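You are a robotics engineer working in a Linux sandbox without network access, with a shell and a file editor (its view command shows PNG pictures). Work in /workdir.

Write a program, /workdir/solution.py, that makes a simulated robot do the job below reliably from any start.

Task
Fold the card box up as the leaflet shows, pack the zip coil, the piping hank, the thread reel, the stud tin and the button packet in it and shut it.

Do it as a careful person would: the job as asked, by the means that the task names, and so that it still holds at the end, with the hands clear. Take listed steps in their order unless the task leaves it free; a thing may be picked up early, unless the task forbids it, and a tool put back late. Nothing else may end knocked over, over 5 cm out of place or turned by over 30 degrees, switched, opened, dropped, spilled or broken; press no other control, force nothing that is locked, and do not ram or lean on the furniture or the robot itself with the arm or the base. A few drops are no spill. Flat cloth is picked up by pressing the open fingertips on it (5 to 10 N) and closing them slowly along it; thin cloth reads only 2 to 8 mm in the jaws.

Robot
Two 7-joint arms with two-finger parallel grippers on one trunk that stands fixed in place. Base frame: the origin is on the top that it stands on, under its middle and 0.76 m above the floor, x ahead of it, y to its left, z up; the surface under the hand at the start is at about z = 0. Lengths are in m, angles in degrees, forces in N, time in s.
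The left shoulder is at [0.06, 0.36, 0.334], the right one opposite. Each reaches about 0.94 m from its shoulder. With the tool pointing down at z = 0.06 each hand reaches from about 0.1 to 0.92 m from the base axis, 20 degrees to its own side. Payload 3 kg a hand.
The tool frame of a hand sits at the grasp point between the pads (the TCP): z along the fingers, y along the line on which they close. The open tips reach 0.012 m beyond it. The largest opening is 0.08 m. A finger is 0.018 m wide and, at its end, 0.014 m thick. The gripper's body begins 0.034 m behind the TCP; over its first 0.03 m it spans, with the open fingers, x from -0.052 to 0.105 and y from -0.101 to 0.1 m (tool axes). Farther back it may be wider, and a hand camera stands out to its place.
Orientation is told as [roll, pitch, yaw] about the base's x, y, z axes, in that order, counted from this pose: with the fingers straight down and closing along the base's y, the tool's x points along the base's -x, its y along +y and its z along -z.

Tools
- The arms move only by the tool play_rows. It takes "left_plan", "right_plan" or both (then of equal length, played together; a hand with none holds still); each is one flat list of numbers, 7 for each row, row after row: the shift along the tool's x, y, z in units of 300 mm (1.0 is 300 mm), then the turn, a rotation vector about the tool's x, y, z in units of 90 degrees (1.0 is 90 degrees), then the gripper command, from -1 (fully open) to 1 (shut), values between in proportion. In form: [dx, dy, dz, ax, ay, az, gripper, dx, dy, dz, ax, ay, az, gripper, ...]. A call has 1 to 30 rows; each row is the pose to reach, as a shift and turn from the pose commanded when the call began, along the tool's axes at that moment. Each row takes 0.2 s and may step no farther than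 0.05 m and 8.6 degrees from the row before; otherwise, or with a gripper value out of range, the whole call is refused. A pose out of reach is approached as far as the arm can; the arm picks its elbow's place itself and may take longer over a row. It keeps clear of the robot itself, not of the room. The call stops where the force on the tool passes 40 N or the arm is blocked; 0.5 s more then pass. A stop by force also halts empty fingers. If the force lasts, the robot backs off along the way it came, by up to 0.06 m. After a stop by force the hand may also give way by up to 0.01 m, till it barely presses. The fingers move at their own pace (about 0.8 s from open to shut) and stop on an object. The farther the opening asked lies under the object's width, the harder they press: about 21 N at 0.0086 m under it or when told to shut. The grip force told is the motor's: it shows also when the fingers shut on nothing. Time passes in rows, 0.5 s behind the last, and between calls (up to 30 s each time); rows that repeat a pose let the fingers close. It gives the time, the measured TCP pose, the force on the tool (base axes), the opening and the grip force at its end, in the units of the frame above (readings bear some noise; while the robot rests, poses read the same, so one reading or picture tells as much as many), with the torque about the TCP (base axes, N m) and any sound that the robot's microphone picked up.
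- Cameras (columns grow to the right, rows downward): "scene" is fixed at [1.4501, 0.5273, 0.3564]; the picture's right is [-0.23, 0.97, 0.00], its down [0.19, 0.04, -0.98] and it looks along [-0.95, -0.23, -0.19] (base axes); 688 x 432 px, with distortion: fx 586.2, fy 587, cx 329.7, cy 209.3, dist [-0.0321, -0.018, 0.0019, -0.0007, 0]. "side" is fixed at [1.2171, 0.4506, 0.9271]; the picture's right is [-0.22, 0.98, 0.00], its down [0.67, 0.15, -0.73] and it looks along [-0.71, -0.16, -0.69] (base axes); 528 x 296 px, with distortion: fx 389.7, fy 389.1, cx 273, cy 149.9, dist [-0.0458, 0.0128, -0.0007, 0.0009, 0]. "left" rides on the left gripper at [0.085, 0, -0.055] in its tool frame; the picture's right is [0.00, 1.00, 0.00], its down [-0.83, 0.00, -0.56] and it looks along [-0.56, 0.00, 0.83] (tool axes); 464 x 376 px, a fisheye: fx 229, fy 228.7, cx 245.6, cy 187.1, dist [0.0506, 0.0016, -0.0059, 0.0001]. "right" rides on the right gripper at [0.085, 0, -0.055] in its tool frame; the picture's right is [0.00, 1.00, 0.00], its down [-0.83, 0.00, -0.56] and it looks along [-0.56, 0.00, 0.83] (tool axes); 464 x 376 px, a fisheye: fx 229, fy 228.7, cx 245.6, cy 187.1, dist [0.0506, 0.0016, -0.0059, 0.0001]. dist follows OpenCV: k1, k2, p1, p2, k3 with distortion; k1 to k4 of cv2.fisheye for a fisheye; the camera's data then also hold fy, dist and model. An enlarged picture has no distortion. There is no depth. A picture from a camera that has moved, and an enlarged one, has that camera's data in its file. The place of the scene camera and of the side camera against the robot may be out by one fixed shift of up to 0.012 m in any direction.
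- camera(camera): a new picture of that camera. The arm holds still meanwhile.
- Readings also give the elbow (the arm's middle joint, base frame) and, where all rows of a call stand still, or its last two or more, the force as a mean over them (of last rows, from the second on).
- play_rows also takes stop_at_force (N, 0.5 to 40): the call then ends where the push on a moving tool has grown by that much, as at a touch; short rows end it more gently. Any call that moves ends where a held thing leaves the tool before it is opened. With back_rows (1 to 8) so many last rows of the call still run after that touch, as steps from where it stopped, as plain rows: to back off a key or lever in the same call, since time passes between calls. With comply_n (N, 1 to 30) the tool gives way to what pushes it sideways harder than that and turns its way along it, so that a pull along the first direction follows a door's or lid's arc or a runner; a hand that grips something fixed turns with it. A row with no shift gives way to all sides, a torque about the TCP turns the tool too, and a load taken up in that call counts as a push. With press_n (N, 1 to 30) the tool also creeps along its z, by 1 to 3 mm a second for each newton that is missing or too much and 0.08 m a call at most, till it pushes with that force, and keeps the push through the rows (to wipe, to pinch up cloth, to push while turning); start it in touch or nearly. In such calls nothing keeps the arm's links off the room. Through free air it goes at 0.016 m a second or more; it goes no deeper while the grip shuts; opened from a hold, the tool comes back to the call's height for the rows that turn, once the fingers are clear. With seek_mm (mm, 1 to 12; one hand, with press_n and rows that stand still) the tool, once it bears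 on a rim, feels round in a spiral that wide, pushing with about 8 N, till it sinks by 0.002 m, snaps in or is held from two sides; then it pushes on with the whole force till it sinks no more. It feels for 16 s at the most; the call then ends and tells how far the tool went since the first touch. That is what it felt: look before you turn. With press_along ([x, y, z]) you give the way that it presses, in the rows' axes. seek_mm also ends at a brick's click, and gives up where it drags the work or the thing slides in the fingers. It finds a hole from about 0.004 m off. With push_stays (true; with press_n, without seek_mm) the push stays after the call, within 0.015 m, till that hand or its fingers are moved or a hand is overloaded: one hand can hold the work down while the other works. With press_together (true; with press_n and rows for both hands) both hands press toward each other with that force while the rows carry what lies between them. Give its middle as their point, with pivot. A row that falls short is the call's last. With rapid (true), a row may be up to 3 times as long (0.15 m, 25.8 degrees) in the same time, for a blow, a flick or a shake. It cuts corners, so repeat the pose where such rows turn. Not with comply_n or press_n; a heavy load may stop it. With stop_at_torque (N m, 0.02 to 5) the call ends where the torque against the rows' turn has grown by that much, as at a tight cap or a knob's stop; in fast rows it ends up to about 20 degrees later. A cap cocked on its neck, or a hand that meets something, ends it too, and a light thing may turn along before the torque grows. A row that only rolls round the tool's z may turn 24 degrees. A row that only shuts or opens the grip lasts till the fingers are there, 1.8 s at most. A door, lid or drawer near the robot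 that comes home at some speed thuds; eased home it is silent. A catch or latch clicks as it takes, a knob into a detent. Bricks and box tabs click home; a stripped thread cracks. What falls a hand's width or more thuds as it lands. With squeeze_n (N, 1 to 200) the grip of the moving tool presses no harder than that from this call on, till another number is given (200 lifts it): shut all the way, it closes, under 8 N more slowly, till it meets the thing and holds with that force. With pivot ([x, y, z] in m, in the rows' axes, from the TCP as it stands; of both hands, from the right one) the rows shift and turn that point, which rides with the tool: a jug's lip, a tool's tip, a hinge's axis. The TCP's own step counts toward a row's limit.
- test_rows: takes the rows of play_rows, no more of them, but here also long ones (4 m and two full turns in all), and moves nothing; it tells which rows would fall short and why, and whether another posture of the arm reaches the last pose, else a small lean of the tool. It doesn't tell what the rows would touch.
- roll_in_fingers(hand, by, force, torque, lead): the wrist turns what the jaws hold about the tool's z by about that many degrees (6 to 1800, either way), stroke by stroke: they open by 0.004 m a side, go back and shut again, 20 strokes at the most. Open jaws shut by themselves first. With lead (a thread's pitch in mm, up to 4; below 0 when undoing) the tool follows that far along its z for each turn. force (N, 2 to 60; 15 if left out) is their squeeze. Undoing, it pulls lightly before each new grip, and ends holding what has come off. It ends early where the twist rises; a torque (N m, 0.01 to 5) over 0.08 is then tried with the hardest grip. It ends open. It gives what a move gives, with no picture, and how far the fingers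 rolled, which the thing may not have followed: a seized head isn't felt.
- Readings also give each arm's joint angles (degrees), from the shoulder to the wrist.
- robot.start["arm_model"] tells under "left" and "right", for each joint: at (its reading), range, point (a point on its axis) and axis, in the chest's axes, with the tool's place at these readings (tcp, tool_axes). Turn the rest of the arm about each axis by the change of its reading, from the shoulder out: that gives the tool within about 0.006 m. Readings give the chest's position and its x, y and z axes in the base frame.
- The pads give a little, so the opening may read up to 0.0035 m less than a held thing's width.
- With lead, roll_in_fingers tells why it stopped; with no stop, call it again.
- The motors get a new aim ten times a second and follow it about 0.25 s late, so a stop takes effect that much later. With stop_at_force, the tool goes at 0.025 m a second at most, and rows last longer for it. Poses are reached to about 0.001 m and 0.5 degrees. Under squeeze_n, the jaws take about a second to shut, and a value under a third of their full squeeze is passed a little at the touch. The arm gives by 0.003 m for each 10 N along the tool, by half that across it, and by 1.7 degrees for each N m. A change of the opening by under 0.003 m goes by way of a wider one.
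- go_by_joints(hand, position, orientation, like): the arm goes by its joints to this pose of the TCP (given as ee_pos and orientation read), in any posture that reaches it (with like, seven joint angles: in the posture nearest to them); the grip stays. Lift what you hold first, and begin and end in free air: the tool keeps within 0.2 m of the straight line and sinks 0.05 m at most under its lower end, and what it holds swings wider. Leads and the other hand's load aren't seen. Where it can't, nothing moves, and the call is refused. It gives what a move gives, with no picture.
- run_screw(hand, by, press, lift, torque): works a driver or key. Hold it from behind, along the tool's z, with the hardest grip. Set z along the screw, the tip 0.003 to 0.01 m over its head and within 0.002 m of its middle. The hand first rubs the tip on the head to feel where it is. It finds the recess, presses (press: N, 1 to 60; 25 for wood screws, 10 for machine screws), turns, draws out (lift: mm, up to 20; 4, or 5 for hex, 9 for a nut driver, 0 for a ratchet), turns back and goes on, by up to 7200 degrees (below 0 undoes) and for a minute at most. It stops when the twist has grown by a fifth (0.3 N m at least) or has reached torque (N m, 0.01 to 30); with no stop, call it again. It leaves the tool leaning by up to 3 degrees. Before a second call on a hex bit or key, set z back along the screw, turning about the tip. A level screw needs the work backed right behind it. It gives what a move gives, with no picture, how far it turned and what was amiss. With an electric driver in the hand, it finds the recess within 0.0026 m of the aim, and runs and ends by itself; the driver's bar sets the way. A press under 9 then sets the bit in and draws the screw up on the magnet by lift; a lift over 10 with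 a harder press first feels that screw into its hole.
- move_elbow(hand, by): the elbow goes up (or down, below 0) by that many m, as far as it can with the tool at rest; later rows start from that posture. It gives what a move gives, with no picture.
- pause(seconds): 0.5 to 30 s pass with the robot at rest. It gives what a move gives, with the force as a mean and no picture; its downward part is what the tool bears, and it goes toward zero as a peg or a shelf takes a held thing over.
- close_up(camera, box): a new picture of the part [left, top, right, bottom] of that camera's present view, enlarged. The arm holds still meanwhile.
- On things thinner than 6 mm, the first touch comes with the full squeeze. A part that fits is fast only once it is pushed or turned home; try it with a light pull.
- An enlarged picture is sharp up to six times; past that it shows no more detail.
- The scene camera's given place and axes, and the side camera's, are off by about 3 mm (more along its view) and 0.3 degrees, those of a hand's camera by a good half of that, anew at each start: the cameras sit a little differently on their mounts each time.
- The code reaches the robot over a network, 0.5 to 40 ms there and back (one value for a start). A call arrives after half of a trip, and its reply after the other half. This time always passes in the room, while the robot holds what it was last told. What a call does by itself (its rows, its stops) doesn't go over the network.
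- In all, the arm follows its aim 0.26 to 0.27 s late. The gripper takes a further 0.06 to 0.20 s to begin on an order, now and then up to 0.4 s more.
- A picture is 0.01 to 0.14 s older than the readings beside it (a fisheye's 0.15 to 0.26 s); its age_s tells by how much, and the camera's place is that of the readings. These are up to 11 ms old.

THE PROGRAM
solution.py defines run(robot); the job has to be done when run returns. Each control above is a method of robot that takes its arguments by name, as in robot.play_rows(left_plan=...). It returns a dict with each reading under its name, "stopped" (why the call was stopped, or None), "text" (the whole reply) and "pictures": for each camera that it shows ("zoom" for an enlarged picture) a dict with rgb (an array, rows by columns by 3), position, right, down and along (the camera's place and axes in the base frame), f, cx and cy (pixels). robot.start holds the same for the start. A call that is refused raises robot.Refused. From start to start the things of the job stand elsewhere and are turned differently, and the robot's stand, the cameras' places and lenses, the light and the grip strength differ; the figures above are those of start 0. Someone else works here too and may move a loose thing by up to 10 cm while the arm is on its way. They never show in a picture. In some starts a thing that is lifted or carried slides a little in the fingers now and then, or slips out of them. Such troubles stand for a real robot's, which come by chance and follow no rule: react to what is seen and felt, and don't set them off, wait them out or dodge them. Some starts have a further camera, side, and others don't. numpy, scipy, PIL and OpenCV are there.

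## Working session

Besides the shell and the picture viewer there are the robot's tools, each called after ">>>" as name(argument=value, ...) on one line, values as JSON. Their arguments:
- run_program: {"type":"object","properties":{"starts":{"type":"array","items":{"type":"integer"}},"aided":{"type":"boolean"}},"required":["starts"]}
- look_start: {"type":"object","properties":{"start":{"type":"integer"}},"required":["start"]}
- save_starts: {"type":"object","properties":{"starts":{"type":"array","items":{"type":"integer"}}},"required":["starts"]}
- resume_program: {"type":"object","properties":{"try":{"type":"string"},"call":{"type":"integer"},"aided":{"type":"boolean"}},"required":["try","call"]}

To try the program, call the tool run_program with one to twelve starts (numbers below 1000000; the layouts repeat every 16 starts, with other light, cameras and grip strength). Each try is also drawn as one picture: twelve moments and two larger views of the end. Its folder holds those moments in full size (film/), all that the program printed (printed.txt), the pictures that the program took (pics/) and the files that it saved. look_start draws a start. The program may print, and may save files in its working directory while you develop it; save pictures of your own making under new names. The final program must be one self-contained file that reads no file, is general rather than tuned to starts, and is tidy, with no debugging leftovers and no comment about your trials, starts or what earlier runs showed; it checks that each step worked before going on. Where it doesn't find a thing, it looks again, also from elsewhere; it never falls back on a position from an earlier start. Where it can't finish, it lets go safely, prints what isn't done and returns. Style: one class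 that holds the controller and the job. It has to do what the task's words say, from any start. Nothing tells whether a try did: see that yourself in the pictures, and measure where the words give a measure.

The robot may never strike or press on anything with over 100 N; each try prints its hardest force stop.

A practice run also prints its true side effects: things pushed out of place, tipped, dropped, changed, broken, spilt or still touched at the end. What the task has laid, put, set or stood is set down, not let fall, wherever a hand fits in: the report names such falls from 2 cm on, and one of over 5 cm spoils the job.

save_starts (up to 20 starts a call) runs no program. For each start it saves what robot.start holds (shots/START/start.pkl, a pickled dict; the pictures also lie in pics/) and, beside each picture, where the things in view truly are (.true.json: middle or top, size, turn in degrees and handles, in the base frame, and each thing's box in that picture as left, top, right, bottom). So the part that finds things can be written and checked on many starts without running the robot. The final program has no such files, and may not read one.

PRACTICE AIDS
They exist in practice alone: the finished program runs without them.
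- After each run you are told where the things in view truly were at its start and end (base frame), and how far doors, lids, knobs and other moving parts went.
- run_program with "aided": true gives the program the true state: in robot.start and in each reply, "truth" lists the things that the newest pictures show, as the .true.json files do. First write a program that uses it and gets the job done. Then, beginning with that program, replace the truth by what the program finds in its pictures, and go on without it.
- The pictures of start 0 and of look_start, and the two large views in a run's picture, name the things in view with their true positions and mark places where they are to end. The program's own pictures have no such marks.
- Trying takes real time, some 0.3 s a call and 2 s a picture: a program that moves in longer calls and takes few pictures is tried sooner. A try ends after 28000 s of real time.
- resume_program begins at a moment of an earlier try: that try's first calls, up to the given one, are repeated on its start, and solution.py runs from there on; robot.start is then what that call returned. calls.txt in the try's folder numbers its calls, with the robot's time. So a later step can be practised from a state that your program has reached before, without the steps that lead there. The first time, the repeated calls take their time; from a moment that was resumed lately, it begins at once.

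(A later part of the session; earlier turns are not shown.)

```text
truly, at the start (base frame, m): card box middle [0.242, 0.189, 0.002], turned 101.0 degrees; zip coil middle [0.516, 0.099, 0.017], turned -5.0 degrees; card box inside top [0.24, 0.189, 0.003], turned 101.0 degrees; piping hank middle [0.524, 0.188, 0.016], turned -5.0 degrees; thread reel middle [0.595, 0.132, 0.018], turned -5.0 degrees; stud tin middle [0.602, 0.242, 0.015], turned -5.0 degrees; button packet middle [0.531, 0.283, 0.016], turned -5.0 degrees; card box right front ear middle [0.329, 0.336, 0.002], turned to -0.0 degrees (shut 90.0, open 0.0); iron heat dial middle [0.92, -0.035, 0.087], turned to 0.0 degrees (shut 0.0, open 270.0); swivel cord sleeve middle [0.92, -0.158, 0.094], turned to 0.0 degrees (shut 0.0, open 360.0); iron middle [0.92, -0.02, 0.084], turned -90.0 degrees; card box inner wall middle [0.412, 0.221, 0.002], turned to -0.0 degrees (shut 90.0, open 0.0); leaflet middle [0.35, -0.107, 0.133], turned -175.0 degrees; card box wall top middle [0.383, 0.216, 0.002], turned to -0.0 degrees (shut 90.0, open 0.0); notions tray middle [0.559, 0.185, 0.006], turned -5.0 degrees; card box front wall middle [0.353, 0.21, 0.002], turned to -0.0 degrees (shut 90.0, open 0.0)
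truly, at the end (base frame, m): card box middle [0.297, 0.279, 0.002], turned -32.0 degrees; zip coil middle [0.516, 0.099, 0.017], turned -5.0 degrees; card box inside top [0.298, 0.28, 0.003], turned -32.0 degrees; piping hank middle [0.524, 0.188, 0.016], turned -5.0 degrees; thread reel middle [0.595, 0.132, 0.018], turned -5.0 degrees; stud tin middle [0.602, 0.242, 0.015], turned -5.0 degrees; button packet middle [0.531, 0.283, 0.016], turned -5.0 degrees; card box inner wall middle [0.246, 0.198, 0.06], turned to 71.9 degrees (shut 90.0, open 0.0); card box wall top middle [0.234, 0.178, 0.047], turned to 34.3 degrees (shut 90.0, open 0.0); card box front wall middle [0.242, 0.192, 0.022], turned to 51.4 degrees (shut 90.0, open 0.0); card box left front ear middle [0.191, 0.246, 0.028], turned to 87.4 degrees (shut 90.0, open 0.0); card box right front ear middle [0.314, 0.168, 0.029], turned to 85.8 degrees (shut 90.0, open 0.0); card box lid middle [0.415, 0.466, 0.002], turned to 0.0 degrees (shut 90.0, open 0.0); card box back wall middle [0.358, 0.375, 0.002], turned to -0.1 degrees (shut 90.0, open 0.0); card box right back ear middle [0.402, 0.308, 0.029], turned to 95.2 degrees (shut 90.0, open 0.0); card box left back ear middle [0.28, 0.386, 0.028], turned to 93.3 degrees (shut 90.0, open 0.0)
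truly, parts that move: card box right front ear turns from 90 (shut) to 0 (open) degrees: -0 at the start, -49.4 to 149.7 on the way, 85.8 at the end; iron heat dial turns from 0 (shut) to 270 (open) degrees: 0 at the start, 0 to 0 on the way, 0 at the end; swivel cord sleeve turns from 0 (shut) to 360 (open) degrees: 0 at the start, 0 to 0 on the way, 0 at the end; card box inner wall turns from 90 (shut) to 0 (open) degrees: -0 at the start, -1.2 to 126.3 on the way, 71.9 at the end; card box wall top turns from 90 (shut) to 0 (open) degrees: -0 at the start, -0.2 to 61 on the way, 34.3 at the end; card box front wall turns from 90 (shut) to 0 (open) degrees: -0 at the start, -4.2 to 92.5 on the way, 51.4 at the end; card box left front ear turns from 90 (shut) to 0 (open) degrees: -0 at the start, -74.3 to 149.4 on the way, 87.4 at the end; card box left side turns from 90 (shut) to 0 (open) degrees: 0 at the start, 0 to 161 on the way, 81.1 at the end
RuntimeError("it didn't manage to fold the inner wall")

start 4: the program ran to its end; ended at 575 s after 342 calls; force stops 5, the hardest at 48 N; side effects: none; picture: runs/071_start4/film.png
truly, at the start (base frame, m): card box middle [0.279, 0.179, 0.002], turned 112.0 degrees; zip coil middle [0.6, 0.366, 0.017], turned -175.0 degrees; card box inside top [0.278, 0.178, 0.003], turned 112.0 degrees; piping hank middle [0.607, 0.276, 0.016], turned -175.0 degrees; thread reel middle [0.527, 0.32, 0.018], turned -175.0 degrees; stud tin middle [0.538, 0.211, 0.015], turned -175.0 degrees; button packet middle [0.615, 0.182, 0.016], turned -175.0 degrees; card box right front ear middle [0.335, 0.34, 0.002], turned to -0.0 degrees (shut 90.0, open 0.0); card box inner wall middle [0.439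, 0.245, 0.002], turned to -0.0 degrees (shut 90.0, open 0.0); card box wall top middle [0.412, 0.233, 0.002], turned to -0.0 degrees (shut 90.0, open 0.0); card box front wall middle [0.384, 0.222, 0.002], turned to -0.0 degrees (shut 90.0, open 0.0); card box right side middle [0.231, 0.297, 0.002], turned to 0.0 degrees (shut 90.0, open 0.0); leaflet middle [0.391, -0.145, 0.133], turned 172.0 degrees; card box left front ear middle [0.432, 0.103, 0.002], turned to -0.0 degrees (shut 90.0, open 0.0); notions tray middle [0.571, 0.274, 0.006], turned -175.0 degrees; iron heat dial middle [0.92, -0.035, 0.087], turned to 0.0 degrees (shut 0.0, open 270.0)
truly, at the end (base frame, m): card box middle [0.347, 0.219, 0.002], turned 18.0 degrees; zip coil middle [0.6, 0.366, 0.017], turned -176.0 degrees; card box inside top [0.347, 0.221, 0.003], turned 18.0 degrees; piping hank middle [0.607, 0.276, 0.016], turned -176.0 degrees; thread reel middle [0.528, 0.32, 0.018], turned -176.0 degrees; stud tin middle [0.538, 0.211, 0.015], turned -176.0 degrees; button packet middle [0.615, 0.181, 0.016], turned -176.0 degrees; card box inner wall middle [0.377, 0.129, 0.059], turned to 74.4 degrees (shut 90.0, open 0.0); card box wall top middle [0.385, 0.106, 0.047], turned to 34.4 degrees (shut 90.0, open 0.0); card box front wall middle [0.38, 0.121, 0.022], turned to 51.5 degrees (shut 90.0, open 0.0); card box right front ear middle [0.442, 0.162, 0.028], turned to 87.4 degrees (shut 90.0, open 0.0); card box left front ear middle [0.305, 0.117, 0.028], turned to 87.5 degrees (shut 90.0, open 0.0); card box back wall middle [0.312, 0.327, 0.002], turned to -0.0 degrees (shut 90.0, open 0.0); card box lid middle [0.278, 0.429, 0.002], turned to -0.0 degrees (shut 90.0,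 open 0.0); card box right back ear middle [0.39, 0.319, 0.028], turned to 94.6 degrees (shut 90.0, open 0.0); card box left back ear middle [0.253, 0.274, 0.028], turned to 94.0 degrees (shut 90.0, open 0.0)
truly, parts that move: card box right front ear turns from 90 (shut) to 0 (open) degrees: -0 at the start, -63.2 to 150 on the way, 87.4 at the end; card box inner wall turns from 90 (shut) to 0 (open) degrees: -0 at the start, -1.1 to 127.3 on the way, 74.4 at the end; card box wall top turns from 90 (shut) to 0 (open) degrees: -0 at the start, -0.2 to 61.8 on the way, 34.4 at the end; card box front wall turns from 90 (shut) to 0 (open) degrees: -0 at the start, -5.6 to 92.2 on the way, 51.5 at the end; card box right side turns from 90 (shut) to 0 (open) degrees: 0 at the start, 0 to 159.3 on the way, 88.8 at the end; card box left front ear turns from 90 (shut) to 0 (open) degrees: -0 at the start, -73.8 to 149.8 on the way, 87.5 at the end; iron heat dial turns from 0 (shut) to 270 (open) degrees: 0 at the start, 0 to 0 on the way, 0 at the end; card box left side turns from 90 (shut) to 0 (open) degrees: 0 at the start, 0 to 161.1 on the way, 82 at the end
RuntimeError("it didn't manage to fold the inner wall")

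start 7: the program ran to its end; ended at 471 s after 283 calls; force stops 4, the hardest at 40 N; side effects: none; picture: runs/071_start7/film.png
truly, at the start (base frame, m): card box middle [0.264, 0.223, 0.002], turned 107.0 degrees; zip coil middle [0.663, 0.121, 0.017], turned 29.0 degrees; card box inside top [0.263, 0.222, 0.003], turned 107.0 degrees; piping hank middle [0.619, 0.2, 0.016], turned 29.0 degrees; thread reel middle [0.71, 0.193, 0.018], turned 29.0 degrees; stud tin middle [0.655, 0.288, 0.015], turned 29.0 degrees; button packet middle [0.573, 0.283, 0.016], turned 29.0 degrees; card box right front ear middle [0.334, 0.378, 0.002], turned to -0.0 degrees (shut 90.0, open 0.0); card box left front ear middle [0.41, 0.134, 0.002], turned to -0.0 degrees (shut 90.0, open 0.0); leaflet middle [0.324, -0.156, 0.133], turned 174.0 degrees; card box inner wall middle [0.429, 0.274, 0.002], turned to -0.0 degrees (shut 90.0, open 0.0); card box wall top middle [0.401, 0.265, 0.002], turned to -0.0 degrees (shut 90.0, open 0.0); card box right side middle [0.226, 0.345, 0.002], turned to 0.0 degrees (shut 90.0, open 0.0); card box front wall middle [0.372, 0.256, 0.002], turned to -0.0 degrees (shut 90.0, open 0.0); notions tray middle [0.651, 0.217, 0.006], turned 29.0 degrees; card box left side middle [0.302, 0.1, 0.002], turned to 0.0 degrees (shut 90.0, open 0.0)
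truly, at the end (base frame, m): card box middle [0.406, 0.238, 0.002], turned 24.0 degrees; zip coil middle [0.663, 0.121, 0.017], turned 29.0 degrees; card box inside top [0.405, 0.239, 0.003], turned 24.0 degrees; piping hank middle [0.619, 0.2, 0.016], turned 29.0 degrees; thread reel middle [0.71, 0.193, 0.018], turned 29.0 degrees; stud tin middle [0.655, 0.288, 0.015], turned 29.0 degrees; button packet middle [0.573, 0.283, 0.016], turned 29.0 degrees; card box inner wall middle [0.444, 0.151, 0.058], turned to 76.4 degrees (shut 90.0, open 0.0); card box wall top middle [0.454, 0.128, 0.047], turned to 34.4 degrees (shut 90.0, open 0.0); card box front wall middle [0.447, 0.144, 0.022], turned to 51.5 degrees (shut 90.0, open 0.0); card box left front ear middle [0.374, 0.131, 0.028], turned to 87.5 degrees (shut 90.0, open 0.0); card box right front ear middle [0.506, 0.19, 0.028], turned to 87.4 degrees (shut 90.0, open 0.0); card box lid middle [0.316, 0.44, 0.002], turned to 0.1 degrees (shut 90.0, open 0.0); card box back wall middle [0.36, 0.341, 0.002], turned to -0.1 degrees (shut 90.0, open 0.0); card box left back ear middle [0.307, 0.283, 0.028], turned to 94.0 degrees (shut 90.0, open 0.0); card box right back ear middle [0.439, 0.34, 0.028], turned to 96.1 degrees (shut 90.0, open 0.0)
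truly, parts that move: card box right front ear turns from 90 (shut) to 0 (open) degrees: -0 at the start, -72.7 to 149.4 on the way, 87.4 at the end; card box left front ear turns from 90 (shut) to 0 (open) degrees: -0 at the start, -61.8 to 150 on the way, 87.5 at the end; card box inner wall turns from 90 (shut) to 0 (open) degrees: -0 at the start, -1.3 to 128.7 on the way, 76.4 at the end; card box wall top turns from 90 (shut) to 0 (open) degrees: -0 at the start, -0.2 to 61.7 on the way, 34.4 at the end; card box right side turns from 90 (shut) to 0 (open) degrees: 0 at the start, 0 to 161.3 on the way, 81.9 at the end; card box front wall turns from 90 (shut) to 0 (open) degrees: -0 at the start, -1.7 to 91.5 on the way, 51.5 at the end; card box left side turns from 90 (shut) to 0 (open) degrees: 0 at the start, 0 to 158.5 on the way, 82.4 at the end; card box right back ear turns from 90 (shut) to 0 (open) degrees: 0 at the start, -78.9 to 172 on the way, 96.1 at the end
RuntimeError("it didn't manage to fold the inner wall")

start 8: the program ran to its end; ended at 649 s after 374 calls; force stops 3, the hardest at 45 N; side effects: none; picture: runs/071_start8/film.png
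truly, at the start (base frame, m): card box middle [0.26, 0.236, 0.002], turned 61.0 degrees; zip coil middle [0.584, 0.345, 0.017], turned -175.0 degrees; card box inside top [0.259, 0.236, 0.003], turned 61.0 degrees; piping hank middle [0.592, 0.256, 0.016], turned -175.0 degrees; thread reel middle [0.512, 0.298, 0.018], turned -175.0 degrees; stud tin middle [0.524, 0.189, 0.015], turned -175.0 degrees; button packet middle [0.601, 0.161, 0.016], turned -175.0 degrees; card box right side middle [0.323, 0.347, 0.002], turned to 0.0 degrees (shut 90.0, open 0.0); card box right front ear middle [0.421, 0.292, 0.002], turned to -0.0 degrees (shut 90.0, open 0.0); leaflet middle [0.374, -0.169, 0.133], turned 166.0 degrees; iron heat dial middle [0.92, -0.035, 0.087], turned to 0.0 degrees (shut 0.0, open 270.0); card box right back ear middle [0.225, 0.402, 0.002], turned to 0.0 degrees (shut 90.0, open 0.0); notions tray middle [0.557, 0.252, 0.006], turned -174.0 degrees; swivel cord sleeve middle [0.92, -0.158, 0.094], turned to 0.0 degrees (shut 0.0, open 360.0); card box inner wall middle [0.411, 0.151, 0.002], turned to -0.0 degrees (shut 90.0, open 0.0); iron middle [0.92, -0.02, 0.084], turned -90.0 degrees
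truly, at the end (base frame, m): card box middle [0.322, 0.313, 0.002], turned -19.0 degrees; zip coil middle [0.586, 0.347, 0.017], turned -174.0 degrees; card box inside top [0.322, 0.315, 0.003], turned -19.0 degrees; piping hank middle [0.596, 0.257, 0.016], turned -174.0 degrees; thread reel middle [0.515, 0.299, 0.018], turned -174.0 degrees; stud tin middle [0.529, 0.19, 0.015], turned -174.0 degrees; button packet middle [0.606, 0.163, 0.016], turned -174.0 degrees; card box inner wall middle [0.29, 0.224, 0.059], turned to 73.7 degrees (shut 90.0, open 0.0); card box wall top middle [0.282, 0.201, 0.047], turned to 34.4 degrees (shut 90.0, open 0.0); card box right back ear middle [0.417, 0.366, 0.028], turned to 94.3 degrees (shut 90.0, open 0.0); card box front wall middle [0.287, 0.216, 0.023], turned to 52.0 degrees (shut 90.0, open 0.0); card box right front ear middle [0.362, 0.21, 0.028], turned to 87.4 degrees (shut 90.0, open 0.0); card box left front ear middle [0.226, 0.258, 0.028], turned to 87.7 degrees (shut 90.0, open 0.0); card box back wall middle [0.359, 0.42, 0.002], turned to -0.0 degrees (shut 90.0, open 0.0); card box right side middle [0.417, 0.279, 0.028], turned to 90.0 degrees (shut 90.0, open 0.0); card box left side middle [0.226, 0.347, 0.028], turned to 90.4 degrees (shut 90.0, open 0.0)
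truly, parts that move: card box right side turns from 90 (shut) to 0 (open) degrees: 0 at the start, 0 to 160.7 on the way, 90 at the end; card box right front ear turns from 90 (shut) to 0 (open) degrees: -0 at the start, -73.5 to 149.5 on the way, 87.4 at the end; iron heat dial turns from 0 (shut) to 270 (open) degrees: 0 at the start, 0 to 0 on the way, 0 at the end; card box right back ear turns from 90 (shut) to 0 (open) degrees: 0 at the start, -77.1 to 172 on the way, 94.3 at the end; swivel cord sleeve turns from 0 (shut) to 360 (open) degrees: 0 at the start, 0 to 0 on the way, 0 at the end; card box inner wall turns from 90 (shut) to 0 (open) degrees: -0 at the start, -0.5 to 125.4 on the way, 73.7 at the end; card box front wall turns from 90 (shut) to 0 (open) degrees: -0 at the start, -2.9 to 92.4 on the way, 52 at the end; card box wall top turns from 90 (shut) to 0 (open) degrees: -0 at the start, -0.2 to 61 on the way, 34.4 at the end
RuntimeError("it didn't manage to fold the inner wall")

start 10: the program ran to its end; ended at 1114 s after 689 calls; force stops 1, the hardest at 45 N; side effects: kit zip on the floor; kit thread on the floor; kit cord on the floor; kit studs on the floor; kit buttons on the floor; picture: runs/071_start10/film.png
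truly, at the start (base frame, m): card box middle [0.253, 0.182, 0.002], turned 54.0 degrees; zip coil middle [0.577, 0.309, 0.017], turned -173.0 degrees; card box inside top [0.251, 0.183, 0.003], turned 54.0 degrees; piping hank middle [0.588, 0.22, 0.016], turned -173.0 degrees; thread reel middle [0.507, 0.26, 0.018], turned -173.0 degrees; stud tin middle [0.522, 0.151, 0.015], turned -173.0 degrees; button packet middle [0.6, 0.125, 0.016], turned -173.0 degrees; leaflet middle [0.398, -0.11, 0.133], turned -175.0 degrees; card box right side middle [0.328, 0.286, 0.002], turned to 0.0 degrees (shut 90.0, open 0.0); card box right back ear middle [0.236, 0.352, 0.002], turned to 0.0 degrees (shut 90.0, open 0.0); card box right front ear middle [0.419, 0.22, 0.002], turned to -0.0 degrees (shut 90.0, open 0.0); iron heat dial middle [0.92, -0.035, 0.087], turned to 0.0 degrees (shut 0.0, open 270.0); notions tray middle [0.552, 0.215, 0.006], turned -173.0 degrees; card box inner wall middle [0.392, 0.081, 0.002], turned to -0.0 degrees (shut 90.0, open 0.0); swivel cord sleeve middle [0.92, -0.158, 0.094], turned to 0.0 degrees (shut 0.0, open 360.0); card box right lid wing middle [0.139, 0.409, 0.002], turned to 0.0 degrees (shut 90.0, open 0.0)
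truly, at the end (base frame, m): card box middle [0.343, 0.46, -0.696], turned -165.0 degrees; zip coil middle [0.41, 0.462, -0.747], turned -177.0 degrees; card box inside top [0.343, 0.462, -0.698], turned -165.0 degrees; piping hank middle [0.386, 0.527, -0.732], turned -68.0 degrees; thread reel middle [0.339, 0.415, -0.741], turned 157.0 degrees; stud tin middle [0.313, 0.454, -0.749], turned -83.0 degrees; button packet middle [0.327, 0.533, -0.748], turned 169.0 degrees; notions tray middle [0.575, 0.201, 0.006], turned -179.0 degrees
truly, parts that move: card box right side turns from 90 (shut) to 0 (open) degrees: 0 at the start, 0 to 158.9 on the way, 88.9 at the end; card box right back ear turns from 90 (shut) to 0 (open) degrees: 0 at the start, -71.3 to 172 on the way, 93.4 at the end; card box right front ear turns from 90 (shut) to 0 (open) degrees: -0 at the start, -62.4 to 149.2 on the way, 89.6 at the end; iron heat dial turns from 0 (shut) to 270 (open) degrees: 0 at the start, 0 to 0 on the way, 0 at the end; card box inner wall turns from 90 (shut) to 0 (open) degrees: -0 at the start, -1 to 110.2 on the way, 93.1 at the end; swivel cord sleeve turns from 0 (shut) to 360 (open) degrees: 0 at the start, 0 to 0 on the way, 0 at the end; card box right lid wing turns from 90 (shut) to 0 (open) degrees: 0 at the start, 0 to 165.4 on the way, 80.6 at the end; card box left side turns from 90 (shut) to 0 (open) degrees: 0 at the start, 0 to 161.2 on the way, 91 at the end
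RuntimeError("it didn't manage to shut")

start 12: the program ran to its end; ended at 931 s after 601 calls; force stops 0; side effects: none; picture: runs/071_start12/film.png
truly, at the start (base frame, m): card box middle [0.241, 0.289, 0.002], turned 104.0 degrees; zip coil middle [0.58, 0.237, 0.017], turned -110.0 degrees; card box inside top [0.239, 0.289, 0.003], turned 104.0 degrees; piping hank middle [0.665, 0.207, 0.016], turned -110.0 degrees; thread reel middle [0.592, 0.152, 0.018], turned -110.0 degrees; stud tin middle [0.697, 0.117, 0.015], turned -110.0 degrees; button packet middle [0.755, 0.175, 0.016], turned -110.0 degrees; leaflet middle [0.407, -0.137, 0.133], turned 170.0 degrees; notions tray middle [0.653, 0.173, 0.006], turned -110.0 degrees; card box left front ear middle [0.38, 0.192, 0.002], turned to -0.0 degrees (shut 90.0, open 0.0); card box right front ear middle [0.319, 0.441, 0.002], turned to -0.0 degrees (shut 90.0, open 0.0); card box inner wall middle [0.408, 0.33, 0.002], turned to -0.0 degrees (shut 90.0, open 0.0); card box wall top middle [0.38, 0.323, 0.002], turned to -0.0 degrees (shut 90.0, open 0.0); card box front wall middle [0.351, 0.316, 0.002], turned to -0.0 degrees (shut 90.0, open 0.0); card box left side middle [0.271, 0.165, 0.002], turned to 0.0 degrees (shut 90.0, open 0.0); iron heat dial middle [0.92, -0.035, 0.087], turned to 0.0 degrees (shut 0.0, open 270.0)
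truly, at the end (base frame, m): card box middle [0.433, 0.359, 0.002], turned 162.0 degrees; zip coil middle [0.487, 0.388, 0.016], turned -93.0 degrees; card box inside top [0.432, 0.357, 0.003], turned 162.0 degrees; piping hank middle [0.462, 0.309, 0.015], turned 163.0 degrees; thread reel middle [0.421, 0.362, 0.017], turned -113.0 degrees; stud tin middle [0.405, 0.415, 0.014], turned -98.0 degrees; button packet middle [0.376, 0.325, 0.015], turned -18.0 degrees; card box lid middle [0.43, 0.351, 0.063], turned to 87.1 degrees (shut 90.0, open 0.0); card box wall top middle [0.458, 0.438, 0.055], turned to 88.9 degrees (shut 90.0, open 0.0); card box lid flap middle [0.456, 0.43, 0.049], turned to 91.1 degrees (shut 90.0, open 0.0); card box inner wall middle [0.457, 0.435, 0.029], turned to 90.4 degrees (shut 90.0, open 0.0); card box front wall middle [0.459, 0.442, 0.028], turned to 89.5 degrees (shut 90.0, open 0.0); card box left lid wing middle [0.524, 0.327, 0.042], turned to 90.3 degrees (shut 90.0, open 0.0); card box right front ear middle [0.39, 0.46, 0.028], turned to 89.6 degrees (shut 90.0, open 0.0); card box left front ear middle [0.527, 0.416, 0.028], turned to 89.6 degrees (shut 90.0, open 0.0); card box right side middle [0.336, 0.39, 0.028], turned to 90.6 degrees (shut 90.0, open 0.0)
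truly, parts that move: card box left front ear turns from 90 (shut) to 0 (open) degrees: -0 at the start, -62.7 to 150.3 on the way, 89.6 at the end; card box right front ear turns from 90 (shut) to 0 (open) degrees: -0 at the start, -78.9 to 150.2 on the way, 89.6 at the end; card box inner wall turns from 90 (shut) to 0 (open) degrees: -0 at the start, -1.1 to 111.2 on the way, 90.4 at the end; card box wall top turns from 90 (shut) to 0 (open) degrees: -0 at the start, -0.1 to 98 on the way, 88.9 at the end; card box front wall turns from 90 (shut) to 0 (open) degrees: -0 at the start, -3.9 to 90.5 on the way, 89.5 at the end; card box left side turns from 90 (shut) to 0 (open) degrees: 0 at the start, 0 to 158.5 on the way, 89.7 at the end; iron heat dial turns from 0 (shut) to 270 (open) degrees: 0 at the start, 0 to 0 on the way, 0 at the end; card box right side turns from 90 (shut) to 0 (open) degrees: 0 at the start, 0 to 161.8 on the way, 90.6 at the end
ok

start 13: the program ran to its end; ended at 470 s after 284 calls; force stops 4, the hardest at 45 N; side effects: none; picture: runs/071_start13/film.png
truly, at the start (base frame, m): card box middle [0.302, 0.236, 0.002], turned 93.0 degrees; zip coil middle [0.623, 0.38, 0.017], turned -142.0 degrees; card box inside top [0.3, 0.236, 0.003], turned 93.0 degrees; piping hank middle [0.678, 0.309, 0.016], turned -142.0 degrees; thread reel middle [0.588, 0.302, 0.018], turned -142.0 degrees; stud tin middle [0.657, 0.217, 0.015], turned -142.0 degrees; button packet middle [0.737, 0.234, 0.016], turned -142.0 degrees; leaflet middle [0.381, -0.038, 0.133], turned -167.0 degrees; card box left front ear middle [0.421, 0.114, 0.002], turned to -0.0 degrees (shut 90.0, open 0.0); card box inner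 wall middle [0.474, 0.245, 0.002], turned to -0.0 degrees (shut 90.0, open 0.0); card box wall top middle [0.445, 0.244, 0.002], turned to -0.0 degrees (shut 90.0, open 0.0); card box left side middle [0.309, 0.108, 0.002], turned to 0.0 degrees (shut 90.0, open 0.0); card box front wall middle [0.415, 0.242, 0.002], turned to -0.0 degrees (shut 90.0, open 0.0); card box right side middle [0.295, 0.364, 0.002], turned to 0.0 degrees (shut 90.0, open 0.0); card box right front ear middle [0.408, 0.37, 0.002], turned to -0.0 degrees (shut 90.0, open 0.0); card box right back ear middle [0.183, 0.358, 0.002], turned to 0.0 degrees (shut 90.0, open 0.0)
truly, at the end (base frame, m): card box middle [0.381, 0.356, 0.002], turned -7.0 degrees; zip coil middle [0.623, 0.38, 0.017], turned -142.0 degrees; card box inside top [0.382, 0.358, 0.003], turned -7.0 degrees; piping hank middle [0.678, 0.309, 0.016], turned -142.0 degrees; thread reel middle [0.588, 0.302, 0.018], turned -142.0 degrees; stud tin middle [0.657, 0.217, 0.015], turned -142.0 degrees; button packet middle [0.737, 0.234, 0.016], turned -142.0 degrees; card box inner wall middle [0.37, 0.262, 0.06], turned to 70.2 degrees (shut 90.0, open 0.0); card box wall top middle [0.367, 0.238, 0.047], turned to 35.0 degrees (shut 90.0, open 0.0); card box right back ear middle [0.462, 0.428, 0.028], turned to 94.6 degrees (shut 90.0, open 0.0); card box front wall middle [0.369, 0.254, 0.023], turned to 52.4 degrees (shut 90.0, open 0.0); card box left front ear middle [0.3, 0.281, 0.028], turned to 87.7 degrees (shut 90.0, open 0.0); card box right front ear middle [0.442, 0.264, 0.028], turned to 88.0 degrees (shut 90.0, open 0.0); card box back wall middle [0.395, 0.469, 0.002], turned to -0.0 degrees (shut 90.0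, open 0.0); card box right side middle [0.482, 0.344, 0.028], turned to 90.8 degrees (shut 90.0, open 0.0); card box left side middle [0.281, 0.368, 0.028], turned to 90.4 degrees (shut 90.0, open 0.0)
truly, parts that move: card box left front ear turns from 90 (shut) to 0 (open) degrees: -0 at the start, -73.5 to 149.6 on the way, 87.7 at the end; card box inner wall turns from 90 (shut) to 0 (open) degrees: -0 at the start, -0 to 122.8 on the way, 70.2 at the end; card box wall top turns from 90 (shut) to 0 (open) degrees: -0 at the start, -0.3 to 61.5 on the way, 35 at the end; card box left side turns from 90 (shut) to 0 (open) degrees: 0 at the start, 0 to 160.9 on the way, 90.4 at the end; card box front wall turns from 90 (shut) to 0 (open) degrees: -0 at the start, -2.5 to 92.6 on the way, 52.4 at the end; card box right side turns from 90 (shut) to 0 (open) degrees: 0 at the start, 0 to 159.1 on the way, 90.8 at the end; card box right front ear turns from 90 (shut) to 0 (open) degrees: -0 at the start, -62.6 to 149.1 on the way, 88 at the end; card box right back ear turns from 90 (shut) to 0 (open) degrees: 0 at the start, -71.9 to 172 on the way, 94.6 at the end
RuntimeError("it didn't manage to fold the inner wall")

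start 14: the program ran to its end; ended at 1059 s after 659 calls; force stops 2, the hardest at 41 N; side effects: none; picture: runs/071_start14/film.png
truly, at the start (base frame, m): card box middle [0.271, 0.178, 0.002], turned 73.0 degrees; zip coil middle [0.681, 0.176, 0.017], turned 39.0 degrees; card box inside top [0.269, 0.179, 0.003], turned 73.0 degrees; piping hank middle [0.625, 0.246, 0.016], turned 39.0 degrees; thread reel middle [0.715, 0.254, 0.018], turned 39.0 degrees; stud tin middle [0.645, 0.339, 0.015], turned 39.0 degrees; button packet middle [0.565, 0.32, 0.016], turned 39.0 degrees; card box inner wall middle [0.436, 0.128, 0.002], turned to -0.0 degrees (shut 90.0, open 0.0); leaflet middle [0.328, -0.099, 0.133], turned -174.0 degrees; card box wall top middle [0.408, 0.137, 0.002], turned to -0.0 degrees (shut 90.0, open 0.0); card box front wall middle [0.379, 0.145, 0.002], turned to -0.0 degrees (shut 90.0, open 0.0); card box left front ear middle [0.342, 0.023, 0.002], turned to -0.0 degrees (shut 90.0, open 0.0); card box right front ear middle [0.415, 0.268, 0.002], turned to -0.0 degrees (shut 90.0, open 0.0); card box right side middle [0.308, 0.301, 0.002], turned to 0.0 degrees (shut 90.0, open 0.0); notions tray middle [0.653, 0.268, 0.006], turned 39.0 degrees; card box left side middle [0.234, 0.055, 0.002], turned to 0.0 degrees (shut 90.0, open 0.0)
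truly, at the end (base frame, m): card box middle [0.383, 0.392, 0.002], turned 173.0 degrees; zip coil middle [0.431, 0.427, 0.016], turned 32.0 degrees; card box inside top [0.383, 0.39, 0.003], turned 173.0 degrees; piping hank middle [0.421, 0.35, 0.015], turned -7.0 degrees; thread reel middle [0.37, 0.392, 0.017], turned 91.0 degrees; stud tin middle [0.344, 0.437, 0.014], turned 92.0 degrees; button packet middle [0.335, 0.349, 0.015], turned -8.0 degrees; card box wall top middle [0.394, 0.475, 0.055], turned to 86.2 degrees (shut 90.0, open 0.0); card box right front ear middle [0.322, 0.484, 0.028], turned to 89.6 degrees (shut 90.0, open 0.0); card box inner wall middle [0.394, 0.471, 0.029], turned to 93.1 degrees (shut 90.0, open 0.0); card box front wall middle [0.394, 0.478, 0.028], turned to 89.5 degrees (shut 90.0, open 0.0); card box right side middle [0.283, 0.405, 0.028], turned to 89.9 degrees (shut 90.0, open 0.0); card box left front ear middle [0.466, 0.465, 0.028], turned to 89.6 degrees (shut 90.0, open 0.0); card box right back ear middle [0.301, 0.32, 0.028], turned to 94.0 degrees (shut 90.0, open 0.0); card box left side middle [0.484, 0.379, 0.028], turned to 90.0 degrees (shut 90.0, open 0.0); card box left back ear middle [0.445, 0.302, 0.028], turned to 93.7 degrees (shut 90.0, open 0.0)
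truly, parts that move: card box inner wall turns from 90 (shut) to 0 (open) degrees: -0 at the start, -1.1 to 111.1 on the way, 93.1 at the end; card box wall top turns from 90 (shut) to 0 (open) degrees: -0 at the start, -0.1 to 97.2 on the way, 86.2 at the end; card box front wall turns from 90 (shut) to 0 (open) degrees: -0 at the start, -2.6 to 90.9 on the way, 89.5 at the end; card box left front ear turns from 90 (shut) to 0 (open) degrees: -0 at the start, -73.6 to 150.4 on the way, 89.6 at the end; card box right front ear turns from 90 (shut) to 0 (open) degrees: -0 at the start, -62.3 to 149.8 on the way, 89.6 at the end; card box right side turns from 90 (shut) to 0 (open) degrees: 0 at the start, 0 to 157.3 on the way, 89.9 at the end; card box left side turns from 90 (shut) to 0 (open) degrees: 0 at the start, 0 to 160.9 on the way, 90 at the end; card box back wall turns from 90 (shut) to 0 (open) degrees: -0 at the start, -3.7 to 49.2 on the way, 7.9 at the end
RuntimeError('no place was found at which both hands reach the box')

start 15: the program ran to its end; ended at 1038 s after 649 calls; force stops 2, the hardest at 44 N; side effects: none; picture: runs/071_start15/film.png
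truly, at the start (base frame, m): card box middle [0.228, 0.276, 0.002], turned 93.0 degrees; zip coil middle [0.564, 0.291, 0.017], turned -143.0 degrees; card box inside top [0.226, 0.276, 0.003], turned 93.0 degrees; piping hank middle [0.617, 0.219, 0.016], turned -143.0 degrees; thread reel middle [0.526, 0.213, 0.018], turned -143.0 degrees; stud tin middle [0.594, 0.126, 0.015], turned -143.0 degrees; button packet middle [0.674, 0.143, 0.016], turned -143.0 degrees; card box right front ear middle [0.333, 0.41, 0.002], turned to -0.0 degrees (shut 90.0, open 0.0); leaflet middle [0.344, -0.152, 0.133], turned -161.0 degrees; card box inner wall middle [0.4, 0.285, 0.002], turned to -0.0 degrees (shut 90.0, open 0.0); card box right side middle [0.221, 0.404, 0.002], turned to 0.0 degrees (shut 90.0, open 0.0); card box wall top middle [0.371, 0.284, 0.002], turned to -0.0 degrees (shut 90.0, open 0.0); card box front wall middle [0.341, 0.282, 0.002], turned to -0.0 degrees (shut 90.0, open 0.0); card box left front ear middle [0.347, 0.154, 0.002], turned to -0.0 degrees (shut 90.0, open 0.0); notions tray middle [0.588, 0.197, 0.006], turned -143.0 degrees; card box left side middle [0.234, 0.148, 0.002], turned to 0.0 degrees (shut 90.0, open 0.0)
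truly, at the end (base frame, m): card box middle [0.385, 0.165, 0.002], turned 127.0 degrees; zip coil middle [0.445, 0.156, 0.016], turned -151.0 degrees; card box inside top [0.383, 0.164, 0.003], turned 127.0 degrees; piping hank middle [0.38, 0.108, 0.015], turned 127.0 degrees; thread reel middle [0.377, 0.174, 0.017], turned -121.0 degrees; stud tin middle [0.393, 0.226, 0.014], turned -167.0 degrees; button packet middle [0.319, 0.169, 0.015], turned -53.0 degrees; card box lid flap middle [0.305, 0.105, 0.197], turned to 92.8 degrees (shut 90.0, open 0.0); card box wall top middle [0.451, 0.215, 0.055], turned to 84.6 degrees (shut 90.0, open 0.0); card box lid middle [0.285, 0.09, 0.118], turned to 50.8 degrees (shut 90.0, open 0.0); card box right lid wing middle [0.243, 0.181, 0.121], turned to 88.9 degrees (shut 90.0, open 0.0); card box left lid wing middle [0.36, 0.025, 0.121], turned to 89.0 degrees (shut 90.0, open 0.0); card box inner wall middle [0.448, 0.212, 0.029], turned to 94.6 degrees (shut 90.0, open 0.0); card box front wall middle [0.454, 0.217, 0.028], turned to 89.5 degrees (shut 90.0, open 0.0); card box right front ear middle [0.408, 0.272, 0.028], turned to 89.6 degrees (shut 90.0, open 0.0); card box left front ear middle [0.495, 0.157, 0.028], turned to 89.6 degrees (shut 90.0, open 0.0)
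truly, parts that move: card box right front ear turns from 90 (shut) to 0 (open) degrees: -0 at the start, -47.7 to 149.4 on the way, 89.6 at the end; card box inner wall turns from 90 (shut) to 0 (open) degrees: -0 at the start, -0 to 108.6 on the way, 94.6 at the end; card box right side turns from 90 (shut) to 0 (open) degrees: 0 at the start, 0 to 153.5 on the way, 89.9 at the end; card box wall top turns from 90 (shut) to 0 (open) degrees: -0 at the start, -0.3 to 97.5 on the way, 84.6 at the end; card box front wall turns from 90 (shut) to 0 (open) degrees: -0 at the start, -3 to 93 on the way, 89.5 at the end; card box left front ear turns from 90 (shut) to 0 (open) degrees: -0 at the start, -62.6 to 150 on the way, 89.6 at the end; card box left side turns from 90 (shut) to 0 (open) degrees: 0 at the start, 0 to 158.5 on the way, 89.8 at the end; card box right back ear turns from 90 (shut) to 0 (open) degrees: 0 at the start, -53.4 to 172 on the way, 88.9 at the end
RuntimeError("it didn't manage to shut")
```

```bash
cd /workdir; for s in 0 1 2 3 4 7 8 10 12 13 14 15; do echo "== $s"; awk '/fold the front wall/{p=1} /fold the inner wall/{n++} /fold the tuck/{exit} n>1{exit} p{print}' runs/071_start$s/out.txt | grep -v "crack\|^fold" | sed 's/ [LR]BE:[0-9]*//g; s/peak F.*w 0.0[0-9]* /pk /' | cut -c1-180; done
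```

```text
== 0
  right works, clear 0.017 [  0.   0. 180.] hold [-0.07  -0.003  0.018] [  0. -20. -45.]
   t=397 cpu=34 WT:9 LS:81 LFE:76 RS:86 RFE:76 [  0.316   0.311 -96.   ]
   pk FW:87 WT:25 IW:8 LS:80 LFE:89 RFE:89 [  0.316   0.311 -96.   ]
   t=413 cpu=34 FW:41 WT:14 IW:3 LS:80 LFE:77 RS:86 RFE:77 [  0.316   0.311 -96.   ]
  slide [  0.316   0.311 -96.   ] -> [   0.345    0.295 -102.   ] room 0.022 cpu=41
   at [   0.345    0.295 -102.   ]
  right works, clear 0.013 [  0.   0. -90.] hold [-0.115 -0.06   0.018] [  0.  35. 180.]
  right works, clear 0.018 [ 0.  0. 90.] hold [-0.115 -0.06   0.018] [  0.  35. 180.]
25 22 18 13 8 9 !! heard: click, click
   pk FW:90 WT:82 IW:99 LS:90 LFE:90 RS:91 RFE:90 [   0.346    0.296 -102.   ]
   t=486 cpu=42 FW:90 WT:84 IW:96 LS:90 LFE:90 RS:91 RFE:90 [   0.346    0.296 -102.   ]
== 1
  slide [  0.315   0.344 -96.   ] -> [   0.345    0.37  -114.   ] room 0.012 cpu=37
   at [   0.343    0.37  -114.   ]
  right works, clear 0.015 [  0.   0. 180.] hold [-0.055  0.003  0.018] [  0. -20.  45.]
   t=433 cpu=40 WT:9 LS:77 LFE:76 RS:86 RFE:77 [   0.345    0.372 -114.   ]
   pk FW:84 WT:27 IW:7 LFE:88 RS:80 RFE:88 [   0.345    0.372 -114.   ]
   t=450 cpu=40 FW:40 WT:15 IW:1 LS:77 LFE:77 RS:80 RFE:77 [   0.345    0.372 -114.   ]
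  slide [   0.345    0.372 -114.   ] -> [   0.315    0.355 -114.   ] room 0.010 cpu=46
   at [   0.313    0.355 -114.   ]
  right works, clear 0.013 [  0.   0. -90.] hold [-0.115  0.06   0.018] [  0.  35. 180.]
  right works, clear 0.013 [  0.   0. -90.] hold [-0.115  0.06   0.018] [  0.  35. 180.]
22 13 8 7 8 9    pk FW:90 WT:70 IW:110 LFE:90 RS:88 RFE:90 [   0.314    0.356 -114.   ]
   t=518 cpu=47 FW:51 WT:42 IW:67 LS:89 LFE:86 RS:86 RFE:84 [   0.314    0.356 -115.   ]
== 2
  right works, clear 0.014 [  8.   0. 180.] hold [-0.055 -0.003  0.018] [  0.  20. 135.]
   t=333 cpu=25 WT:7 LS:86 LFE:77 RS:86 RFE:76 [   0.287    0.295 -127.   ]
   pk FW:85 WT:27 IW:7 LS:82 LFE:89 RFE:89 [   0.287    0.295 -127.   ]
   t=351 cpu=25 FW:41 WT:15 IW:1 LS:82 LFE:77 RS:81 RFE:76 [   0.287    0.295 -127.   ]
  right works, clear 0.018 [  0.   0. -90.] hold [-0.17  -0.     0.018] [  0.  35. 135.]
  right works, clear 0.018 [  0.   0. -90.] hold [-0.17  -0.     0.018] [  0.  35. 135.]
STOP stopped in row 15 (right hand): the force on the tool passed its limit at 4
   t=374 cpu=26 FW:51 WT:24 IW:38 LS:82 LFE:82 RS:81 RFE:82 [   0.29     0.299 -127.   ]
== 3
  right works, clear 0.015 [  0.   0. 180.] hold [-0.07  -0.003  0.018] [  0.  20. 135.]
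   t=386 cpu=40 WT:9 LS:84 LFE:76 RS:84 RFE:77 [   0.289    0.265 -121.   ]
   pk FW:86 WT:26 IW:7 LS:81 LFE:89 RFE:89 [   0.289    0.265 -121.   ]
   t=403 cpu=40 FW:41 WT:15 IW:1 LS:81 LFE:77 RS:84 RFE:77 [   0.289    0.265 -121.   ]
  right works, clear 0.018 [  0.   0. -90.] hold [-0.17  -0.     0.018] [  0.  35. 135.]
  right works, clear 0.018 [  0.   0. -90.] hold [-0.17  -0.     0.018] [  0.  35. 135.]
STOP stopped in row 12 (right hand): the force on the tool passed its limit at 4
   t=428 cpu=41 FW:51 WT:24 IW:27 LS:81 LFE:81 RS:84 RFE:81 [   0.291    0.268 -121.   ]
== 4
  left works, clear 0.010 [-15.   0.   0.] hold [-0.058 -0.02   0.015] [ 0.  0. 90.]
   t=434 cpu=49 LS:87 LFE:76 RS:87 RFE:77 [  0.344   0.213 -72.   ]
   t=445 cpu=49 WT:8 LS:87 LFE:76 RS:87 RFE:77 [  0.345   0.213 -72.   ]
   pk FW:85 WT:27 IW:7 LS:82 LFE:89 RFE:88 [  0.345   0.213 -72.   ]
   t=464 cpu=49 FW:40 WT:15 IW:1 LS:82 LFE:77 RS:87 RFE:77 [  0.345   0.212 -72.   ]
  right works, clear 0.018 [ 0.  0. 90.] hold [-0.17  -0.     0.018] [  0.  35. 135.]
  right works, clear 0.018 [ 0.  0. 90.] hold [-0.17  -0.     0.018] [  0.  35. 135.]
26 20 19 22 28 33 25 17 13 7 7 9    pk FW:90 WT:62 IW:118 LFE:90 RS:89 RFE:90 [  0.346   0.212 -72.   ]
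   t=524 cpu=50 FW:52 WT:34 IW:74 LS:82 LFE:86 RS:89 RFE:86 [  0.346   0.212 -72.   ]
== 7
  right works, clear 0.018 [ -8.   0. 180.] hold [-0.058 -0.     0.015] [ 0.  0. 45.]
   t=312 cpu=24 LS:90 LFE:77 RS:88 RFE:76 [  0.407   0.225 -66.   ]
STOP stopped in row 3 (left hand): the force on the tool passed its limit at 40 
   t=326 cpu=24 WT:9 LS:89 LFE:77 RS:88 RFE:76 [  0.407   0.226 -66.   ]
  right works, clear 0.018 [  0.   0. 180.] hold [-0.058  0.     0.015] [ 0.  0. 90.]
   pk FW:87 WT:26 IW:6 LFE:89 RS:82 RFE:89 [  0.407   0.226 -66.   ]
   t=357 cpu=27 FW:41 WT:16 IW:1 LS:82 LFE:77 RS:82 RFE:78 [  0.407   0.226 -66.   ]
  right works, clear 0.018 [ 0.  0. 90.] hold [-0.17  -0.     0.018] [  0.  35. 135.]
  right works, clear 0.018 [  0.   0. -90.] hold [-0.17  -0.     0.018] [  0.  35. 135.]
26 20 19 22 28 33 22 22 21 23 28 33 25 18 13 11 8 9    pk FW:90 WT:62 IW:118 LFE:90 RFE:90 [  0.407   0.225 -67.   ]
   t=421 cpu=28 FW:51 WT:34 IW:76 LS:82 LFE:86 RS:82 RFE:86 [  0.407   0.225 -67.   ]
== 8
  slide [   0.137    0.085 -144.   ] -> [   0.315    0.295 -108.   ] room 0.002 cpu=42
   at [   0.314    0.294 -108.   ]
  right works, clear 0.016 [  0.   0. 180.] hold [-0.07  -0.003  0.018] [  0.  20. 135.]
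   t=480 cpu=45 WT:8 LS:89 LFE:76 RS:89 RFE:76 [   0.316    0.296 -108.   ]
   pk FW:85 WT:28 IW:7 LS:82 LFE:89 RFE:89 [   0.316    0.296 -108.   ]
   t=498 cpu=45 FW:40 WT:16 IW:1 LS:82 LFE:77 RS:89 RFE:78 [   0.316    0.296 -108.   ]
  right works, clear 0.013 [ 0.  0. 90.] hold [-0.115 -0.06   0.018] [  0.  35. 180.]
  right works, clear 0.013 [ 0.  0. 90.] hold [-0.115 -0.06   0.018] [  0.  35. 180.]
STOP stopped in row 14 (right hand): the force on the tool passed its limit at 4
   t=521 cpu=46 FW:59 WT:27 IW:24 LS:83 LFE:84 RS:83 RFE:84 [   0.319    0.304 -108.   ]
== 10
  right works, clear 0.014 [ 15.   0. 180.] hold [-0.055 -0.003  0.018] [  0. -20. -45.]
   t=456 cpu=43 LS:90 LFE:76 RS:87 RFE:76 [  0.333   0.299 -85.   ]
   t=467 cpu=43 WT:8 LS:89 LFE:76 RS:87 RFE:76 [  0.333   0.3   -85.   ]
   pk FW:87 WT:24 IW:7 LS:82 LFE:89 RFE:89 [  0.333   0.3   -85.   ]
   t=483 cpu=43 FW:42 WT:13 IW:1 LS:82 LFE:78 RS:81 RFE:76 [  0.333   0.299 -85.   ]
  slide [  0.333   0.299 -85.   ] -> [ 0.345  0.355 54.   ] room 0.011 cpu=49
   at [ 0.346  0.357 54.   ]
  left works, clear 0.018 [  0.   0. -90.] hold [-0.227  0.003  0.018] [  0. -20.  45.]
  left works, clear 0.018 [  0.   0. -90.] hold [-0.226 -0.     0.018] [  0. -20.   0.]
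25 21 15 9 9 9 !! heard: click, click
   pk FW:90 WT:86 IW:95 LS:90 LFE:90 RFE:90 [ 0.345  0.358 54.   ]
   t=560 cpu=50 FW:90 WT:86 IW:93 LS:90 LFE:90 RS:90 RFE:90 [ 0.345  0.358 54.   ]
== 12
  left works, clear 0.017 [8. 0. 0.] hold [-0.074 -0.     0.015] [  0.   0. 135.]
   t=332 cpu=22 LS:87 LFE:77 RS:85 RFE:77 [ 0.469  0.387 30.   ]
   t=343 cpu=22 WT:8 LS:87 LFE:77 RS:85 RFE:77 [ 0.469  0.388 30.   ]
   pk FW:89 WT:21 IW:6 LFE:89 RS:82 RFE:90 [ 0.469  0.388 30.   ]
   t=361 cpu=22 FW:42 WT:12 IW:1 LS:82 LFE:77 RS:82 RFE:77 [ 0.469  0.387 30.   ]
  slide [ 0.469  0.387 30.   ] -> [ 0.435  0.34  60.   ] room 0.018 cpu=29
   at [ 0.436  0.341 60.   ]
  left works, clear 0.018 [  0.   0. -90.] hold [-0.17   0.     0.015] [0. 0. 0.]
  left works, clear 0.018 [  0.   0. -90.] hold [-0.17   0.     0.015] [0. 0. 0.]
25 17 9 8 8 9 !! heard: click, click
   pk FW:90 WT:81 IW:99 LS:90 LFE:90 RFE:90 [ 0.437  0.343 60.   ]
   t=437 cpu=30 FW:90 WT:89 IW:90 LS:90 LFE:90 RS:90 RFE:90 [ 0.437  0.343 60.   ]
== 13
  right works, clear 0.007 [  0.   0. 180.] hold [-0.062 -0.038  0.018] [-0. 20. 45.]
   t=354 cpu=29 WT:10 LS:86 LFE:76 RS:87 RFE:76 [  0.376   0.342 -96.   ]
   pk FW:88 WT:23 IW:8 LS:82 LFE:89 RFE:89 [  0.376   0.342 -96.   ]
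   t=369 cpu=29 FW:42 WT:13 IW:3 LS:82 LFE:78 RS:81 RFE:76 [  0.376   0.341 -96.   ]
  right works, clear 0.013 [  0.   0. -90.] hold [-0.115  0.06   0.018] [  0.  35. 180.]
  right works, clear 0.013 [ 0.  0. 90.] hold [-0.115  0.06   0.018] [  0.  35. 180.]
STOP stopped in row 12 (right hand): the force on the tool passed its limit at 4
   t=393 cpu=30 FW:60 WT:27 IW:19 LS:82 LFE:84 RS:82 RFE:84 [  0.378   0.35  -97.   ]
== 14
  left works, clear 0.006 [-8.  0.  0.] hold [-0.074 -0.     0.015] [  0.   0. 135.]
   t=430 cpu=40 LS:87 LFE:77 RS:84 RFE:77 [  0.422   0.24  -48.   ]
   t=441 cpu=40 WT:6 LS:87 LFE:77 RS:84 RFE:77 [  0.421   0.24  -48.   ]
   pk FW:77 WT:40 IW:10 LS:82 LFE:87 RFE:87 [  0.422   0.24  -48.   ]
   t=460 cpu=40 FW:36 WT:19 IW:1 LS:82 LFE:77 RS:81 RFE:77 [  0.422   0.239 -48.   ]
  right works, clear 0.018 [ 0.  0. 90.] hold [-0.23  -0.     0.018] [ 0. 35. 90.]
  right works, clear 0.018 [ 0.  0. 90.] hold [-0.23  -0.     0.018] [ 0. 35. 90.]
25 19 14 9 8 9 !! heard: click, click
   pk FW:90 WT:84 IW:96 LFE:90 RFE:90 [  0.422   0.239 -48.   ]
   t=512 cpu=41 FW:90 WT:86 IW:93 LS:90 LFE:90 RS:90 RFE:90 [  0.422   0.239 -48.   ]
== 15
  right works, clear 0.017 [  8.   0. 180.] hold [-0.055 -0.003  0.018] [  0. -20. -45.]
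   t=346 cpu=25 WT:7 LS:78 LFE:76 RS:85 RFE:77 [   0.33     0.297 -108.   ]
   pk FW:88 WT:21 IW:8 LS:78 LFE:89 RFE:89 [   0.33     0.297 -108.   ]
   t=363 cpu=25 FW:42 WT:12 IW:3 LS:78 LFE:77 RS:80 RFE:77 [   0.33     0.297 -108.   ]
  right works, clear 0.018 [ 0.  0. 90.] hold [-0.115  0.06   0.018] [  0.  35. 180.]
  right works, clear 0.018 [  0.   0. -90.] hold [-0.115 -0.06   0.018] [  0.  35. 180.]
STOP stopped in row 6 (right hand): the force on the tool passed its limit at 40
   t=388 cpu=26 FW:59 WT:30 IW:8 LS:81 LFE:82 RS:80 RFE:82 [   0.347    0.344 -103.   ]
```

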